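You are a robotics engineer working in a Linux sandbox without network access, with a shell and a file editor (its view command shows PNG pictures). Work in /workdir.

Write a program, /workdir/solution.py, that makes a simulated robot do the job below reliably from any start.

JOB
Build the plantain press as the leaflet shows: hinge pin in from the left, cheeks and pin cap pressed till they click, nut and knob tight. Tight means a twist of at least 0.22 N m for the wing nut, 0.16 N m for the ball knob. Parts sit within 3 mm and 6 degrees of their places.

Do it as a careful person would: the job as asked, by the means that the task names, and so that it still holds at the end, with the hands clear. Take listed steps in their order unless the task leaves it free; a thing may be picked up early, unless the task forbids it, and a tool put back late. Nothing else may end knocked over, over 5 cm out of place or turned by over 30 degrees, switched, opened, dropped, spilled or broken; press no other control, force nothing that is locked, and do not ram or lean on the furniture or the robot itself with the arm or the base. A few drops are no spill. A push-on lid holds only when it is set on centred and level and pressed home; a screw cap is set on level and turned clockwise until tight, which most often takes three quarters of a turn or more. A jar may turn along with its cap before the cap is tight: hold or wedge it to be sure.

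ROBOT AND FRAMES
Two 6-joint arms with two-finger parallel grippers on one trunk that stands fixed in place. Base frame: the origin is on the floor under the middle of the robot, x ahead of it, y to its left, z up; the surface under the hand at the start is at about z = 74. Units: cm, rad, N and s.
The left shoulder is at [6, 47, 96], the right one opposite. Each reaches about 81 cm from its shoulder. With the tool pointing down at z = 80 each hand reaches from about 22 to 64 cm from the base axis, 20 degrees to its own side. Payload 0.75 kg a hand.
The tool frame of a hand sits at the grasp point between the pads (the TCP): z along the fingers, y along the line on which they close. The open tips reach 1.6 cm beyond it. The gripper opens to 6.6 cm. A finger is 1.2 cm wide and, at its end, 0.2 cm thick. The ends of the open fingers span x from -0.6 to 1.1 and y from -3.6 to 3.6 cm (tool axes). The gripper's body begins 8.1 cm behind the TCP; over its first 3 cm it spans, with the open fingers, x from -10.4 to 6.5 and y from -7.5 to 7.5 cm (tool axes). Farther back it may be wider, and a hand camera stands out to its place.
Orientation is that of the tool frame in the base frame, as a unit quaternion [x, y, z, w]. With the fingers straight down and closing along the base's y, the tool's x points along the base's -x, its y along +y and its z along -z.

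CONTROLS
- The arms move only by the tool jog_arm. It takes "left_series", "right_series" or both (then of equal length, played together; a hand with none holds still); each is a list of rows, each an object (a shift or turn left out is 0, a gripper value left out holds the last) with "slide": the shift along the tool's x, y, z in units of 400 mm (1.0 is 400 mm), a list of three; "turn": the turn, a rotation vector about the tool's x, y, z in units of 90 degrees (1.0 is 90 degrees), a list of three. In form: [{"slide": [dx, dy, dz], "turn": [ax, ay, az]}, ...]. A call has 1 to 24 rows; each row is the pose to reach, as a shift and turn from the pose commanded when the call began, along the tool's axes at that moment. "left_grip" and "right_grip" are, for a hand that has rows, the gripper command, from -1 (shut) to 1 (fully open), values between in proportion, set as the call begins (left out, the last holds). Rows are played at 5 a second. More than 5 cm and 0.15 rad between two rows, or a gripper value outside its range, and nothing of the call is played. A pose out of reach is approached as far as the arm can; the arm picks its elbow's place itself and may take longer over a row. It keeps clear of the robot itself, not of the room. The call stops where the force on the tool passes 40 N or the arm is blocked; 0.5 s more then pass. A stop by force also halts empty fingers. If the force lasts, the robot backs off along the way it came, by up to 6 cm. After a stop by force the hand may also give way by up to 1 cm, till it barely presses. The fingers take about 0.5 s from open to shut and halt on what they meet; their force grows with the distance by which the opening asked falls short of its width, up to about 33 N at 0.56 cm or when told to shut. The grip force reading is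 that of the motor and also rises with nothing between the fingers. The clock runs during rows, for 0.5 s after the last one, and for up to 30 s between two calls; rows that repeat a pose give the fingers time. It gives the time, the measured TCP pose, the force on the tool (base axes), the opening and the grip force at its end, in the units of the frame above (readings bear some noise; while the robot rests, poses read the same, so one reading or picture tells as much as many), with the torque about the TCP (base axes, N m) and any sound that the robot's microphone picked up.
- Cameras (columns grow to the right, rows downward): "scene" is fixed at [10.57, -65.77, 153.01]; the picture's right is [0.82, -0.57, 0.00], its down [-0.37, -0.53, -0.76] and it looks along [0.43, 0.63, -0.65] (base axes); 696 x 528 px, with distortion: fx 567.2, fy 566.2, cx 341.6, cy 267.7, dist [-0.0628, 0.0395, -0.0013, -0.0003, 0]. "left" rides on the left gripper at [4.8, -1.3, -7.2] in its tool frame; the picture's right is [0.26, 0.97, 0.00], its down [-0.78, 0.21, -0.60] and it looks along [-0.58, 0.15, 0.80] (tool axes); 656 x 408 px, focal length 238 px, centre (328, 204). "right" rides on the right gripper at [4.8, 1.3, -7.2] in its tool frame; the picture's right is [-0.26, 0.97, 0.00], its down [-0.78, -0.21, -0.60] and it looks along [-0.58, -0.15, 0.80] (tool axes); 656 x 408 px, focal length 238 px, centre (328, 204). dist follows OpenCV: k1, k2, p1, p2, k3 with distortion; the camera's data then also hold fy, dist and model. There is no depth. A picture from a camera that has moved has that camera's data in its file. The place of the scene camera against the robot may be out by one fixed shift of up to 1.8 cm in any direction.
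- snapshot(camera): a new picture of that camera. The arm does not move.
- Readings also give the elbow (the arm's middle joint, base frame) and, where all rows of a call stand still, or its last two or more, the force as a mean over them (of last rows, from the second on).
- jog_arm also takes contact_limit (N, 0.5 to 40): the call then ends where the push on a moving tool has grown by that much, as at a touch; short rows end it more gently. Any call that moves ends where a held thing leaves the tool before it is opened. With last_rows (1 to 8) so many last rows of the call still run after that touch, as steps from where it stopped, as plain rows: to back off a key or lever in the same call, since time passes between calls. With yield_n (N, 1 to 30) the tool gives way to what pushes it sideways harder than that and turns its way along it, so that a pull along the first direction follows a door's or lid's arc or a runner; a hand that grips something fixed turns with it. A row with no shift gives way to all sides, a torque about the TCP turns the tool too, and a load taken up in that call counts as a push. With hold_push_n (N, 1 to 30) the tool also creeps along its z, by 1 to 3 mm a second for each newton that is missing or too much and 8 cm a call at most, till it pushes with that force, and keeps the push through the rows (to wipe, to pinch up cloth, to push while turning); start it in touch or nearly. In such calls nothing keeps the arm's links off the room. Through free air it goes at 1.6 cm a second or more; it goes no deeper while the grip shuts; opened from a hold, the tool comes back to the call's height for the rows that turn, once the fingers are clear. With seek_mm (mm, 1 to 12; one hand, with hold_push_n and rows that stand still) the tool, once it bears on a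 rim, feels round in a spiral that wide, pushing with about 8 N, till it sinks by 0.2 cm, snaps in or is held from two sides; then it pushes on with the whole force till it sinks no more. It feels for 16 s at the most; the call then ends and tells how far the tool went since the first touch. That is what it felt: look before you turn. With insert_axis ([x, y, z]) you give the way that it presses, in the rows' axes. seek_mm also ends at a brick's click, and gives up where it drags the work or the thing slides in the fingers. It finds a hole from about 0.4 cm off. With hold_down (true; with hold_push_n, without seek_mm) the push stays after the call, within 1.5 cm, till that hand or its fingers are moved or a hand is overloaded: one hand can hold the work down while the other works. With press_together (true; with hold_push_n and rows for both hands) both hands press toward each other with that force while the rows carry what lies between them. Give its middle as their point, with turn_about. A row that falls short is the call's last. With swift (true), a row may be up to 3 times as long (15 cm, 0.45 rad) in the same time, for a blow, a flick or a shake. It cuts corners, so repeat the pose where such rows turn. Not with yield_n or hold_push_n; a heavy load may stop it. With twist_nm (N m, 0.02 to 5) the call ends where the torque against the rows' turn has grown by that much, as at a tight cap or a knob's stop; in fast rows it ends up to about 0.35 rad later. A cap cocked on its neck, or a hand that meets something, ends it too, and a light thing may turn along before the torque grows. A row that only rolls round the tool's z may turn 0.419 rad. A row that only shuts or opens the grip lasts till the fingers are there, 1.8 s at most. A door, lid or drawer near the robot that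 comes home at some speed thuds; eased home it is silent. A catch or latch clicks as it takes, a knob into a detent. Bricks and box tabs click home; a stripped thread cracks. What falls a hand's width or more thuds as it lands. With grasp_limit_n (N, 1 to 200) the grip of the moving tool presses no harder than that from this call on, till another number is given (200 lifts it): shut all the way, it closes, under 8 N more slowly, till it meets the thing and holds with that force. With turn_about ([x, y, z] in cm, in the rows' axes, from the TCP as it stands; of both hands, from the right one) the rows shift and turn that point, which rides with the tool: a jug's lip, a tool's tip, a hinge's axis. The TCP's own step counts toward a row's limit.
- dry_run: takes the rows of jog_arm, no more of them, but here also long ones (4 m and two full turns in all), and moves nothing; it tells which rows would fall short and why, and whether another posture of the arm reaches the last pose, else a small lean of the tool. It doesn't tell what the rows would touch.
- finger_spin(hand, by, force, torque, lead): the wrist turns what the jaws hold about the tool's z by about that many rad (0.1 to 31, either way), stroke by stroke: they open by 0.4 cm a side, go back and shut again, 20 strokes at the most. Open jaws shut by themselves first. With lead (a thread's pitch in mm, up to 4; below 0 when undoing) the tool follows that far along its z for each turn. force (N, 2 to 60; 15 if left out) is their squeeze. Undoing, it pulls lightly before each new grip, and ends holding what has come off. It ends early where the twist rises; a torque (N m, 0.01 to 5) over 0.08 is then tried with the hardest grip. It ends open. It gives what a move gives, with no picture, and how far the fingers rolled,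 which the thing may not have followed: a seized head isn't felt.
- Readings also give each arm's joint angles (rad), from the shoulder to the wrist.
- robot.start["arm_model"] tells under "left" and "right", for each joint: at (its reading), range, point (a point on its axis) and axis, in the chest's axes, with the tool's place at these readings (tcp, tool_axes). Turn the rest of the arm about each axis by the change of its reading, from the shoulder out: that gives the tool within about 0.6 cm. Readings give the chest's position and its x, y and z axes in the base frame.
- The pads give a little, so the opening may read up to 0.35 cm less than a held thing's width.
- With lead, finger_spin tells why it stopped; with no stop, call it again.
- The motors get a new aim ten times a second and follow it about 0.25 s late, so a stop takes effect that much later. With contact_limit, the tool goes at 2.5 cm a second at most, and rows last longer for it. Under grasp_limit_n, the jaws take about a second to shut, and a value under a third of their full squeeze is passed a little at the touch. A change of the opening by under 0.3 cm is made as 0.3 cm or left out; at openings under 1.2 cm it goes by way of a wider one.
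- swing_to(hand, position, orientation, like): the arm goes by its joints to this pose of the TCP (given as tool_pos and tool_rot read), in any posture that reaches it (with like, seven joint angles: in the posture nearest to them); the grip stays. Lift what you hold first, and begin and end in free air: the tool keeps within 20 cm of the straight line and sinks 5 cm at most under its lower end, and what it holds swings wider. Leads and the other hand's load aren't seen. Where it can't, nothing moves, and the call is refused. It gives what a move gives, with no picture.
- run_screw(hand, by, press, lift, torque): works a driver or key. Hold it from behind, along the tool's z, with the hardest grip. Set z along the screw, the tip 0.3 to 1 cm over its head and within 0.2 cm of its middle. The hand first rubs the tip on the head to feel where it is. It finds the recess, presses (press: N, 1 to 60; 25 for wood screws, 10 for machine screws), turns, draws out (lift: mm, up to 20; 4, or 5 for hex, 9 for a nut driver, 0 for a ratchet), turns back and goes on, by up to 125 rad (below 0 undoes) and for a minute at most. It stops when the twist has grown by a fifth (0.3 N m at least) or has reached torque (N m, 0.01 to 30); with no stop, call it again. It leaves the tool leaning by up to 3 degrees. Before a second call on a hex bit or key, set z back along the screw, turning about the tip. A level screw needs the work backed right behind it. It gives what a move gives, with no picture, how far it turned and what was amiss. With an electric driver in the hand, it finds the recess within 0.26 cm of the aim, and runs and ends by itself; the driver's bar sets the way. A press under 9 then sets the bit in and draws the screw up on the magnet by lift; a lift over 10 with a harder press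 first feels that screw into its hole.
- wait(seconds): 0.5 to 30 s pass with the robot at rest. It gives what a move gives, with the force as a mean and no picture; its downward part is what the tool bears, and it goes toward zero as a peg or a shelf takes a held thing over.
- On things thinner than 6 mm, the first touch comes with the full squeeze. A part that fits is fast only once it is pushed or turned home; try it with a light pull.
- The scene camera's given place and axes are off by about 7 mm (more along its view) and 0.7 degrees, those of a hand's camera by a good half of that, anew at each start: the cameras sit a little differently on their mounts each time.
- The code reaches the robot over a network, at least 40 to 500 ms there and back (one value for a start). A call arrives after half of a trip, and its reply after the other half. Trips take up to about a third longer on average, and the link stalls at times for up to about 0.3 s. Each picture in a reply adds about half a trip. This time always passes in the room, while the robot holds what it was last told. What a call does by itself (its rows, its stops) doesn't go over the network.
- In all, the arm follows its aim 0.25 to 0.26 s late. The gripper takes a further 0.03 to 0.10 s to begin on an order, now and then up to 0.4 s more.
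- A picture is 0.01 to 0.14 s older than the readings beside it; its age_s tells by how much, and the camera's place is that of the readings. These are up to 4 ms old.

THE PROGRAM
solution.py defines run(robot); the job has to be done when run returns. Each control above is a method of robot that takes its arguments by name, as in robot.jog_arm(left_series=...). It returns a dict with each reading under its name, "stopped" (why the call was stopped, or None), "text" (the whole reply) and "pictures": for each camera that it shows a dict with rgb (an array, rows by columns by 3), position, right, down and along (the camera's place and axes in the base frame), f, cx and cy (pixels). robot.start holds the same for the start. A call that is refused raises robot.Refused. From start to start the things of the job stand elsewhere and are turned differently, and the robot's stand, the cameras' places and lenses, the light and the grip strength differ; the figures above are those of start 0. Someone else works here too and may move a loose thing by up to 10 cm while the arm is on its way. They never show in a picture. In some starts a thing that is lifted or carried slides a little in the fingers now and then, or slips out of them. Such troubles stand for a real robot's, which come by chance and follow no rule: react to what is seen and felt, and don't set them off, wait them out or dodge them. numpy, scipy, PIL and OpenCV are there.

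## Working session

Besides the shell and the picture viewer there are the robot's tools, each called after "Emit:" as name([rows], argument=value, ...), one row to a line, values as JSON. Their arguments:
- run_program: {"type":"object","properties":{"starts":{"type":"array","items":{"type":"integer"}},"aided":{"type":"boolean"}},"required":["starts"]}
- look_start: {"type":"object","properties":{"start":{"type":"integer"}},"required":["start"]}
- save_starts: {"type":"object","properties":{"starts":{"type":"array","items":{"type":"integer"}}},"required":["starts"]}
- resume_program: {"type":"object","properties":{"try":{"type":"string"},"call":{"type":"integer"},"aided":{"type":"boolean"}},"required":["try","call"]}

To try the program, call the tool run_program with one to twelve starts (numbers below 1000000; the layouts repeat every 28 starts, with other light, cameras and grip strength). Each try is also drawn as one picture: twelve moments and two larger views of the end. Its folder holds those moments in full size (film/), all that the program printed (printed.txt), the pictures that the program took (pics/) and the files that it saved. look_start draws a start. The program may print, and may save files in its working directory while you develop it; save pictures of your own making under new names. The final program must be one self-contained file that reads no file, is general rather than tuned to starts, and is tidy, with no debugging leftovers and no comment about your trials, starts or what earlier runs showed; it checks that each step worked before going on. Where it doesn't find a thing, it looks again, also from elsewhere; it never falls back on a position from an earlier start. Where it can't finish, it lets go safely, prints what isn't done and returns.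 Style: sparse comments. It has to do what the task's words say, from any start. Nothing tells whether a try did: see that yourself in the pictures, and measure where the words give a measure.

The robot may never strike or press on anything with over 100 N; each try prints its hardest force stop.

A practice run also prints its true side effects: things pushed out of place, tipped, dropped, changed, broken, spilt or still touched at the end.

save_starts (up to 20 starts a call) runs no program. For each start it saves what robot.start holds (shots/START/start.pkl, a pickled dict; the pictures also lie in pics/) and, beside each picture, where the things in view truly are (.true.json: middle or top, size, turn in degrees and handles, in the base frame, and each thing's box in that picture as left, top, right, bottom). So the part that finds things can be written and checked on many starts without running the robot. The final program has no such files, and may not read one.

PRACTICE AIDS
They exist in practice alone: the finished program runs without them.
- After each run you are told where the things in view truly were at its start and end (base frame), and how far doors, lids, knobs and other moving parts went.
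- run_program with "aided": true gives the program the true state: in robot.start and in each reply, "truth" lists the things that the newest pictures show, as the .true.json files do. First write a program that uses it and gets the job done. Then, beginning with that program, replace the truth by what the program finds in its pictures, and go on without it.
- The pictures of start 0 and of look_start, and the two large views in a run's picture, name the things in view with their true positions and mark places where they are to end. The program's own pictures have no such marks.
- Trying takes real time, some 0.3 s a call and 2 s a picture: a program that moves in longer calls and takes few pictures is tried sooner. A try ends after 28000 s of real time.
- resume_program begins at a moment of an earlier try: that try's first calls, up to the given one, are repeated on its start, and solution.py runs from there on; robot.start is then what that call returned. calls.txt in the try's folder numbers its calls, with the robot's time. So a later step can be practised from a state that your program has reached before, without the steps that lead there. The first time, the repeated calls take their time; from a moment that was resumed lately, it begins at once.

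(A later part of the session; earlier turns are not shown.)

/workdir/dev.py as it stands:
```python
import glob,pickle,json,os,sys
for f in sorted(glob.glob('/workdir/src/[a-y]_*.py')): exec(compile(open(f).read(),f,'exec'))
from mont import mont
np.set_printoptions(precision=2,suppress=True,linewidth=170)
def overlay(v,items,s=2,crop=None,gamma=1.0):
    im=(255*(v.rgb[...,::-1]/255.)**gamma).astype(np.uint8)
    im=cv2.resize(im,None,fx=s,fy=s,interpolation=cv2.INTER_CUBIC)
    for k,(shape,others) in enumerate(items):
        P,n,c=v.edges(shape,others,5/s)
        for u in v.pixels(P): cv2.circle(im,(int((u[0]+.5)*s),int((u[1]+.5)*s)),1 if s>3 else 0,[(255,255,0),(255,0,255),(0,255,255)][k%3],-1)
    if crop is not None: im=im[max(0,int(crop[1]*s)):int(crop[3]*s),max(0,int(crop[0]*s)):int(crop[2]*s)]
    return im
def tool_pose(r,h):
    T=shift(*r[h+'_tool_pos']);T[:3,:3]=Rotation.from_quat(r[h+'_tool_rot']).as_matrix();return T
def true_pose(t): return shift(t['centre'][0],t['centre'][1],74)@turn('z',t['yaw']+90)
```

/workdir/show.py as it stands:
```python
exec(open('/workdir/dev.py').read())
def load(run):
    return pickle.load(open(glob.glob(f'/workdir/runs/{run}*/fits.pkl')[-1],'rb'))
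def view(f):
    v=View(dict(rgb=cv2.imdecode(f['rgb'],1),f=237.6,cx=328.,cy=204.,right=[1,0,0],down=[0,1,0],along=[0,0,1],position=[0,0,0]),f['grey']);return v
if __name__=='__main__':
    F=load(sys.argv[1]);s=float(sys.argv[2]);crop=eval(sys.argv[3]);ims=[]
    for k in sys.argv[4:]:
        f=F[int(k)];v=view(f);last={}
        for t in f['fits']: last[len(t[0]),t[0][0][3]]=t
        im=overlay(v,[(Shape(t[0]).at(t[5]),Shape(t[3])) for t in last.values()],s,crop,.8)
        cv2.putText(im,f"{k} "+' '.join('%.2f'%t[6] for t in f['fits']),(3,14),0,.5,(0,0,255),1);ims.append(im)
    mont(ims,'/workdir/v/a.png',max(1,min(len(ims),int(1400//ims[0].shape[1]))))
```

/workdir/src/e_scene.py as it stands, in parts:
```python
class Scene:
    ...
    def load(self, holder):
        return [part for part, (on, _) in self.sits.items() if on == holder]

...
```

```bash
cd /workdir; for s in 11 12; do echo == $s; sed -n '/DONE pin$/,/DONE cap pressed/p' runs/049_start$s/notes.txt | grep -v 'look\|checkpoint\|hold\|grip\|width' | cut -c1-150; done;  for s in 5 6 7 8 9 10; do echo == $s; sed -n '/DONE pin$/,/DONE cap pressed/p' runs/049_start$s/notes.txt | grep 'squeeze\|touch\|snap\|down' | cut -c1-150; done;  python3 show.py 049_start12 1.3 "(120,20,520,300)" 106 107 108 110 111 112
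```

```text
== 11
[316 496s v100] DONE pin
[326 511s v102] touch [-0.2  2.1 -1.5] [8.57 4.41 6.87]
[326 511s v102] DONE pin home
[330 520s v103] find cap 0.99 [-0.05  0.04 -0.   -0.01 -0.   -0.11]
[332 522s v104] find cap 0.99 [-0.04  0.02 -0.01 -0.01  0.    0.04]
[340 537s v106] find pin 0.0 [ 0.  0. -0.  0. -0. -0.]
[342 539s v107] find pin 0.78 [-0.01 -0.   -0.    0.   -0.   -0.27]
[348 547s v108] over 1.1 [ 0.04 -1.27 -0.04  0.28 -0.5   0.03]
[350 549s v109] probe [-0.1  -0.72 -0.23  0.11  0.21 -0.36] [-3.3 -5.3  1. ]
[352 552s v110] down [ 0.05 -0.41 -0.11  0.02 -0.04  0.21] [-1.5 -2.8  1.4]
[353 554s v110] squeeze 8 [8.85 5.17 6.36] [ 8.63 -4.45  6.78]
[354 557s v110] squeeze 12 [8.91 5.13 6.38] [ 8.61 -4.5   6.78]
[355 559s v110] squeeze 16 [8.63 5.18 6.32] [ 8.61 -4.45  6.75]
[356 561s v110] squeeze 20 [8.65 5.24 6.25] [ 8.74 -4.22  6.84]
[359 565s v111] find cap 0.86 [ -0.04  -0.18   0.02   0.61 -30.21  -0.3 ]
[359 565s v111] DONE cap
[366 576s v113] touch [ 5.1  4.3 -2.5] [ 8.32 -5.18  6.66]
[367 578s v113] squeeze 18 [8.89 5.06 6.46] [ 8.04 -5.71  6.01]
[368 581s v113] squeeze 22 [8.78 5.03 6.47] [ 7.24 -5.37  5.44]
[369 582s v113]  ROBOT jog_arm ['stopped in row 6 (right hand): the arm was blocked (hand on something outside)']
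== 12
[313 561s v99] DONE pin
[322 576s v101] touch [-2.9  4.1  0.5] [8.43 4.44 6.84]
[322 576s v101] DONE pin home
[326 586s v102] find cap 0.97 [-0.04  0.01 -0.01  0.01 -0.01 -0.28]
[328 588s v103] find cap 0.99 [-0.03  0.01 -0.03  0.02 -0.   -0.1 ]
[335 602s v105] find pin 0.0 [-0. -0.  0. -0. -0. -0.]
[337 605s v106] find pin 0.7 [-0.   -0.04 -0.    0.01 -0.   -0.02]
[341 612s v107] over 1.1 [-0.05 -1.29  0.01  0.16 -0.12  0.16]
[343 614s v108] probe [ 0.13 -0.7  -0.02  0.21  0.09 -0.1 ] [-4.9 -5.5  0.2]
[345 616s v109] down [ 0.06 -0.33 -0.01 -0.2  -0.08 -0.09] [-5.8 -5.9 -0.4]
[346 619s v109] squeeze 8 [8.52 5.2  6.37] [ 8.57 -4.41  6.81]
[347 622s v109] squeeze 12 [8.59 5.2  6.39] [ 8.49 -4.5   6.78]
[348 624s v109] squeeze 16 [8.64 5.21 6.36] [ 8.5  -4.45  6.8 ]
[349 627s v109] squeeze 20 [8.58 5.22 6.41] [ 8.52 -4.23  6.83]
[352 630s v110] find cap 0.97 [ -0.04  -0.15   0.12   0.86 -10.19  -0.25]
[352 630s v110] DONE cap
[360 644s v112] touch [-1.8 -1.4  0. ] [ 7.95 -5.25  6.9 ]
[361 647s v112] squeeze 18 [8.7  5.09 6.56] [ 7.45 -5.64  6.29]
[362 650s v112] squeeze 22 [8.74 5.16 6.59] [ 7.5  -5.69  6.36]
[363 652s v112]  ROBOT jog_arm ['stopped in row 6 (left hand): the arm was blocked (hand on something outside)']
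== 5
[330 624s v100] touch [-2.   3.8  0.5] [8.35 4.45 6.76]
[353 666s v108] down [ 0.06 -0.31 -0.04  0.1   0.17 -0.21] [0.8 0.3 0.1]
[354 669s v108] squeeze 8 [8.48 5.2  6.25] [ 8.57 -4.41  6.79]
[355 672s v108] squeeze 12 [8.56 5.22 6.24] [ 8.62 -4.39  6.79]
[356 674s v108] squeeze 16 [8.48 5.18 6.21] [ 8.54 -4.51  6.72]
[357 677s v108] squeeze 20 [8.53 5.17 6.23] [ 8.54 -4.49  6.76]
[367 693s v111] touch [ 1.9 -0.9 -0.7] [ 8.12 -5.18  7.03]
[368 696s v111] squeeze 18 [8.48 5.21 6.16] [ 8.26 -5.84  6.66]
[369 699s v111] DONE ROBOT jog_arm ['heard: snap']
[369 699s v111] squeeze 22 [8.61 5.08 6.32] [ 8.35 -5.84  6.59]
== 6
[319 499s v99] touch [ 3.1  1.6 -0.6] [8.58 4.4  6.95]
[341 534s v107] down [-0.03 -0.34 -0.06 -0.09 -0.06 -0.13] [-2.  -2.5  0.7]
[342 536s v107] squeeze 8 [8.51 5.18 6.4 ] [ 8.49 -4.4   6.83]
[343 539s v107] squeeze 12 [8.52 5.18 6.44] [ 8.5  -4.39  6.84]
[344 541s v107] squeeze 16 [8.37 5.2  6.34] [ 8.49 -4.39  6.9 ]
[345 544s v107] DONE ROBOT jog_arm ['heard: snap']
[345 544s v107] squeeze 20 [8.83 5.2  6.62] [ 8.5  -4.26  6.86]
== 7
[318 554s v99] touch [-0.4  1.7 -2. ] [8.44 4.41 6.76]
[341 591s v107] down [ 0.08 -0.66 -0.01 -0.5   0.24 -0.27] [ -8.  -10.4   1.4]
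[342 594s v107] squeeze 8 [8.86 5.07 6.4 ] [ 8.54 -4.56  6.91]
[343 597s v107] squeeze 12 [8.86 5.07 6.42] [ 8.55 -4.53  6.87]
[344 599s v107] squeeze 16 [8.89 5.07 6.41] [ 8.55 -4.56  6.9 ]
[345 602s v107] DONE ROBOT jog_arm ['heard: snap']
[345 602s v107] squeeze 20 [8.64 4.94 6.38] [ 8.49 -4.39  6.96]
== 8
[319 546s v100] touch [-1.9  1.6 -1.7] [8.25 4.45 6.85]
[343 586s v108] down [-0.01 -0.24 -0.05  0.21 -0.06 -0.34] [-2.2 -3.6  0.6]
[344 589s v108] squeeze 8 [8.36 5.22 6.28] [ 8.56 -4.35  6.85]
[345 592s v108] squeeze 12 [8.26 5.21 6.27] [ 8.55 -4.35  6.69]
[346 594s v108] squeeze 16 [8.26 5.2  6.26] [ 8.57 -4.35  6.69]
[347 597s v108] DONE ROBOT jog_arm ['heard: snap']
[347 597s v108] squeeze 20 [8.3  5.17 6.27] [ 8.59 -4.21  6.75]
== 9
[324 583s v97] touch [ 2.5  1.9 -0.7] [8.62 4.44 6.95]
[346 621s v105] down [ 0.01 -0.4  -0.02 -0.12  0.09 -0.35] [-1.2 -1.8  0.5]
[347 624s v105] squeeze 8 [8.62 5.13 6.48] [ 8.53 -4.48  6.88]
[348 627s v105] squeeze 12 [8.66 5.14 6.47] [ 8.47 -4.45  6.83]
[349 629s v105] squeeze 16 [8.61 5.13 6.46] [ 8.47 -4.54  6.78]
[350 632s v105] DONE ROBOT jog_arm ['heard: snap']
[350 632s v105] squeeze 20 [8.61 5.02 6.51] [ 8.46 -4.29  6.86]
== 10
[306 514s v97] touch [-1.3  1.9 -0.7] [8.35 4.41 6.83]
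[332 559s v105] down [-0.09 -0.27 -0.01  0.04  0.07  0.25] [2.1 1.  0.4]
[333 562s v105] squeeze 8 [8.58 5.18 6.36] [ 8.58 -4.53  6.75]
[334 564s v105] squeeze 12 [8.65 5.19 6.38] [ 8.61 -4.39  6.81]
[335 567s v105] DONE ROBOT jog_arm ['heard: snap']
[335 567s v105] squeeze 16 [8.54 5.18 6.39] [ 8.6  -4.24  6.75]
```

View /workdir/v/a.png

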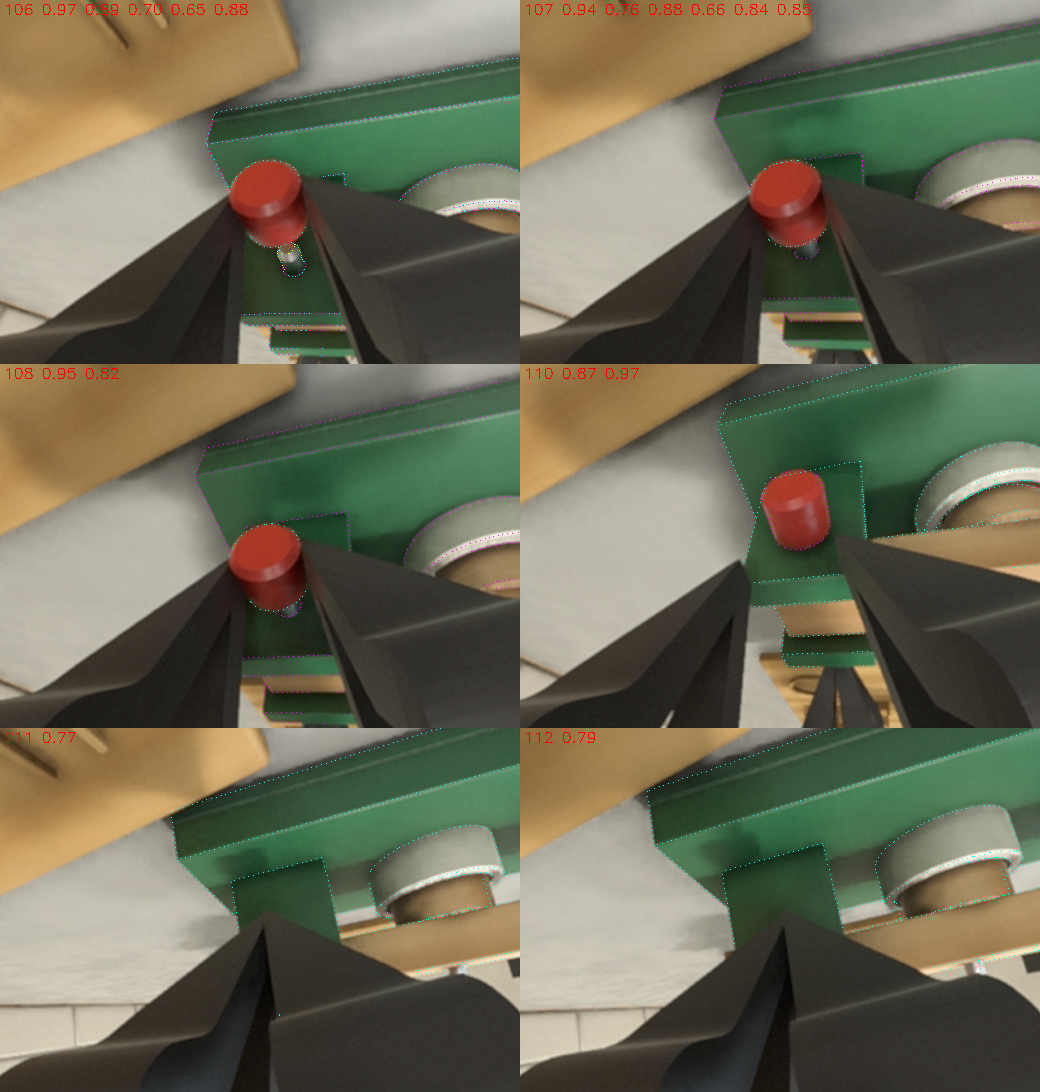

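```bash
cd /workdir; for s in 5 6 7 8 9 10 11 12; do echo -n "$s: "; grep 'find cap' runs/049_start$s/notes.txt | tail -1| cut -c1-150; done; python3 - <<'P'
import pickle,numpy as np
np.set_printoptions(precision=2,suppress=True,linewidth=170)
for s in (5,6,7,8,9,10,11,12):
    L=pickle.load(open(f'/workdir/runs/049_start{s}/log.pkl','rb'))
    print(s,[(l['raw'].get('right_grip_force'),l['raw'].get('right_width')) for l in L if l['held']=='cap'][2], [(l['raw'].get('left_grip_force'),l['raw'].get('left_width')) for l in L if l['held']=='pin'][2])
P
grep -h "squeeze\|^\[3[5-9][0-9]" runs/037*/notes.txt | cut -c1-160 | head -40; python3 st.py 049 | grep -A8 '^knob\|^nut\|^cap\|^pin\|^lever' | cut -c1-140
```

```text
5: [360 681s v109] find cap 0.94 [ -0.06  -0.24   0.06   0.71 -20.34  -0.24]
6: [348 547s v108] find cap 0.89 [ -0.02  -0.01   0.07   0.84 -10.42  -0.15]
7: [348 605s v108] find cap 0.96 [  0.04   0.02   0.12   1.02 -10.59   0.15]
8: [350 600s v109] find cap 0.98 [ -0.01   0.08  -0.02   1.76 -30.73  -0.01]
9: [353 636s v106] find cap 1.0 [ -0.04  -0.04   0.1    1.11 -20.35   0.16]
10: [338 570s v106] find cap 0.99 [ -0.02   0.05   0.01   1.01 -30.23  -0.02]
11: [359 565s v111] find cap 0.86 [ -0.04  -0.18   0.02   0.61 -30.21  -0.3 ]
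12: [352 630s v110] find cap 0.97 [ -0.04  -0.15   0.12   0.86 -10.19  -0.25]
5 (32.9, 1.92) (32.8, 1.68)
6 (33.3, 1.9) (32.6, 1.66)
7 (31.4, 1.89) (30.9, 1.66)
8 (32.7, 1.91) (33.1, 1.65)
9 (26.2, 1.92) (27.0, 1.67)
10 (28.4, 1.92) (28.2, 1.68)
11 (32.8, 1.89) (32.9, 1.67)
12 (30.6, 1.9) (31.1, 1.66)
[354 630s v-1] [4, 8, 12, 15, 15] [-3.9 16.4 -1.1] [  0.6 -14.2  -0.4] [0.45 0.02 0.3 ] [0.41 0.01 0.06]
[355 631s v-1] [19, 19] [ 0.3 19.5 -0.2] [  4.6 -14.4  -1.3] [0.67 0.03 0.45] [0.57 0.1  0.2 ]
[356 632s v-1] [23, 23] [-3.8 22.7 -0.3] [  0.3 -18.8  -1. ] [0.78 0.03 0.48] [0.58 0.12 0.23]
[357 633s v-1] ROBOT jog_arm ['heard: snap']
[357 633s v-1] [26, 26] [-2.7 26.9  0.1] [  2.5 -21.9  -0.5] [0.97 0.02 0.63] [0.62 0.16 0.27]
[358 635s v-1] [29, 29] [-0.8 23.1 -1.2] [  2.  -24.5  -1.3] [ 1.11 -1.04  1.28] [0.39 0.5  0.44]
[359 636s v-1] [20, 10, 5, 2] [ 8.  -8.7  1.3] [ 0.6  0.2 -0.2] [ 0.89 -0.99  1.42] [-0.19  0.39  0.23]
[360 638s v-1] [8, 16, 28, 28, 16, 8, 2] [ 9.4 -7.8  2.1] [ 2.   0.6 -1.7] [ 0.88 -0.88  1.42] [-0.37  0.39  0.05]
[361 640s v-1] ROBOT jog_arm ['stopped in row 6 (right hand): the arm was blocked (hand on something outside)']
[363 642s v-1] [8, 16, 28, 36, 36, 24, 12, 2] [ 0.1  0.  -1.8] [ 0.1 -0.9 -0.6] [ 0.92 -1.06  1.58] [-0.05  0.38  0.3 ]
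[364 644s v-1] ROBOT jog_arm ['stopped in row 6 (left hand): the arm was blocked (hand on something outside)']
[366 646s v-1] [8, 16, 28, 40, 50, 50, 38, 26, 14, 2] [ 2.7 -2.2 -1.7] [ 1.5  1.  -0.4] [ 1.19 -1.02  1.67] [0.83 0.65 1.31]
lever
  start10 t24 w 3.58 F0.98 [-0.04 -0.03 -0.01] H0.93 [-0.05 -0.14  0.26] p0 s0 A1.00 [-11.05   4.66  -3.47]
  start10 t0 w 3.58 F1.00 [-11.03   4.67  -3.57] H0.98 [-0.05 -0.16 -0.07] p3 s0 A0.98 [-0.06 -0.02 -0.12]
  start11 t24 w 3.56 F1.00 [-0.02 -0.    0.01] H0.97 [ 0.02 -0.03  0.03] p0 s0 A1.00 [-11.24   4.7   -3.55]
  start11 t0 w 3.56 F1.00 [-11.26   4.7   -3.59] H0.93 [0.02 0.14 0.49] p4 s1 A0.91 [-0.19  0.12 -0.04]
  start12 t24 w 3.56 F1.00 [-0.04 -0.02 -0.01] H0.87 [-0.08 -0.08 -0.49] p0 s0 A1.00 [-11.22   4.92  -3.5 ]
  start12 t0 w 3.56 F1.00 [-11.25   4.94  -3.54] H0.90 [ 0.05 -0.07 -0.08] p3 s1 A0.95 [-0.01 -0.06 -0.11]
  start5 t20 w 3.56 F0.99 [-0.03 -0.03 -0.03] H0.97 [-0.03 -0.11  0.51] p0 s0 A1.00 [-11.26   4.82  -3.62]
  start5 t0 w 3.56 F1.00 [-11.25   4.81  -3.65] H0.97 [-0.1  -0.04 -0.42] p3 s0 A0.98 [ 0.04 -0.04  0.01]
--
pin
  start10 t20 w 1.68 F0.76 [ 0.01 -0.03  0.  ] H0.48 [-0.01  0.02 -0.06] p3 s0 A1.00 [ 0.05  0.27 -0.07]
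  start11 t20 w 1.67 F0.72 [-0.01 -0.03  0.01] H0.77 [-0.02  0.01  0.45] p3 s0 A1.00 [-0.02  0.48 -0.02]
  start12 t20 w 1.66 F0.77 [-0.01 -0.04  0.  ] H0.71 [-0.01  0.11 -0.28] p3 s0 A1.00 [-0.01  0.46 -0.05]
  start5 t20 w 1.68 F0.74 [-0.01 -0.04 -0.  ] H0.57 [-0.04  0.02 -0.34] p3 s1 A0.97 [ 0.01  0.37 -0.02]
  start6 t20 w 1.66 F0.80 [ 0.01 -0.04  0.  ] H0.68 [-0.11  0.01 -0.55] p3 s0 A1.00 [ 0.04  0.3  -0.08]
  start7 t20 w 1.66 F0.68 [-0.01 -0.04  0.  ] H0.77 [-0.05  0.02 -0.32] p3 s1 A0.97 [ 0.07  0.39 -0.03]
  start8 t20 w 1.65 F0.81 [ 0.   -0.05 -0.  ] H0.88 [ 0.05  0.44 -0.15] p3 s1 A1.00 [-0.03  0.41 -0.13]
  start9 t20 w 1.67 F0.69 [ 0.01 -0.04 -0.  ] H0.49 [-0.01  0.01 -0.21] p3 s0 A0.97 [ 0.04  0.3  -0.07]
cap
  start10 t20 w 1.92 F0.99 [-0.01  0.01 -0.01] H0.59 [-0.07 -0.1  -0.82] p1 s0 A0.99 [-0.02  0.05  0.01]
  start11 t20 w 1.89 F0.99 [-0.04  0.02 -0.01] H0.61 [-0.11 -0.17 -0.11] p1 s0 A0.86 [-0.04 -0.18  0.02]
  start12 t20 w 1.9 F0.99 [-0.03  0.01 -0.03] H0.87 [ 0.06 -0.22 -5.61] p1 s0 A0.97 [-0.04 -0.15  0.12]
  start5 t20 w 1.92 F1.00 [-0.03  0.03 -0.02] H0.70 [-0.03 -0.17 -0.59] p1 s0 A0.94 [-0.06 -0.24  0.06]
  start6 t20 w 1.9 F0.98 [-0.03  0.02 -0.02] H0.70 [ 0.04 -0.06 -0.77] p1 s0 A0.89 [-0.02 -0.01  0.07]
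  start7 t20 w 1.89 F1.00 [-0.04  0.01 -0.01] H0.89 [  0.04  -0.   -10.83] p1 s0 A0.96 [0.04 0.02 0.12]
  start8 t20 w 1.91 F1.00 [-0.03  0.01 -0.  ] H0.59 [ 0.02 -0.1  -0.7 ] p1 s0 A0.98 [-0.01  0.08 -0.02]
  start9 t20 w 1.92 F1.00 [-0.03  0.04 -0.01] H0.56 [-0.01 -0.1   0.11] p1 s0 A1.00 [-0.04 -0.04  0.1 ]
--
nut
  start10 t28 w 1.68 F0.69 [ 0.02 -0.    0.01] H0.66 [-0.08  0.   -1.65] p1 s0 A0.67 [-0.08 -0.14  0.81]
  start5 t24 w 1.68 F0.75 [ 0.05  0.03 -0.01] H0.44 [-0.02  0.07 -0.89] p1 s0 A0.72 [ 0.11 -0.05  0.74]
  start6 t20 w 1.68 F0.71 [ 0.03 -0.   -0.  ] H0.53 [-0.09  0.08 -1.14] p1 s0 A0.75 [-0.04 -0.02  0.94]
  start7 t24 w 1.66 F0.76 [ 0.04  0.   -0.01] H0.42 [-0.03 -0.18 -0.72] p1 s0 A0.81 [ 0.08 -0.04  0.78]
  start8 t36 w 1.68 F0.54 [ 0.07 -0.01 -0.01] H0.63 [-0.02  0.02  1.02] p1 s0 A0.61 [-0.15 -0.06  0.8 ]
  start9 t24 w 1.69 F0.80 [ 0.03  0.01 -0.01] H0.49 [-0.2  -0.1  -1.25] p1 s0 A0.74 [-0.02  0.03  0.71]
knob
  start10 t28 w 3.53 F0.89 [ 0.03  0.08 -0.03] H0.99 [ 0.28  0.15 -2.18] p1 s1 A0.87 [-0.07  0.54  0.97]
  start5 t32 w 3.52 F0.80 [-0.   -0.03  0.04] H0.96 [ 0.1  -0.18 -1.83] p1 s0 A0.99 [-0.08  0.72  0.84]
  start6 t24 w 3.53 F0.90 [ 0.07  0.02 -0.02] H0.98 [ 0.17 -0.09 -2.17] p1 s1 A0.96 [0.03 0.5  0.9 ]
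  start7 t32 w 3.52 F0.98 [ 0.01 -0.01  0.01] H0.95 [-0.05 -0.23 -2.24] p1 s0 A0.99 [0.12 0.53 0.92]
  start8 t40 w 3.53 F0.90 [-0.11 -0.11  0.07] H0.98 [-0.06 -0.09 -1.43] p1 s1 A1.00 [-0.01  1.    0.81]
  start9 t24 w 3.57 F0.78 [ 0.04 -0.02  0.02] H0.91 [-0.06 -0.34 -2.07] p1 s1 A0.97 [-0.04  0.77  0.82]
```

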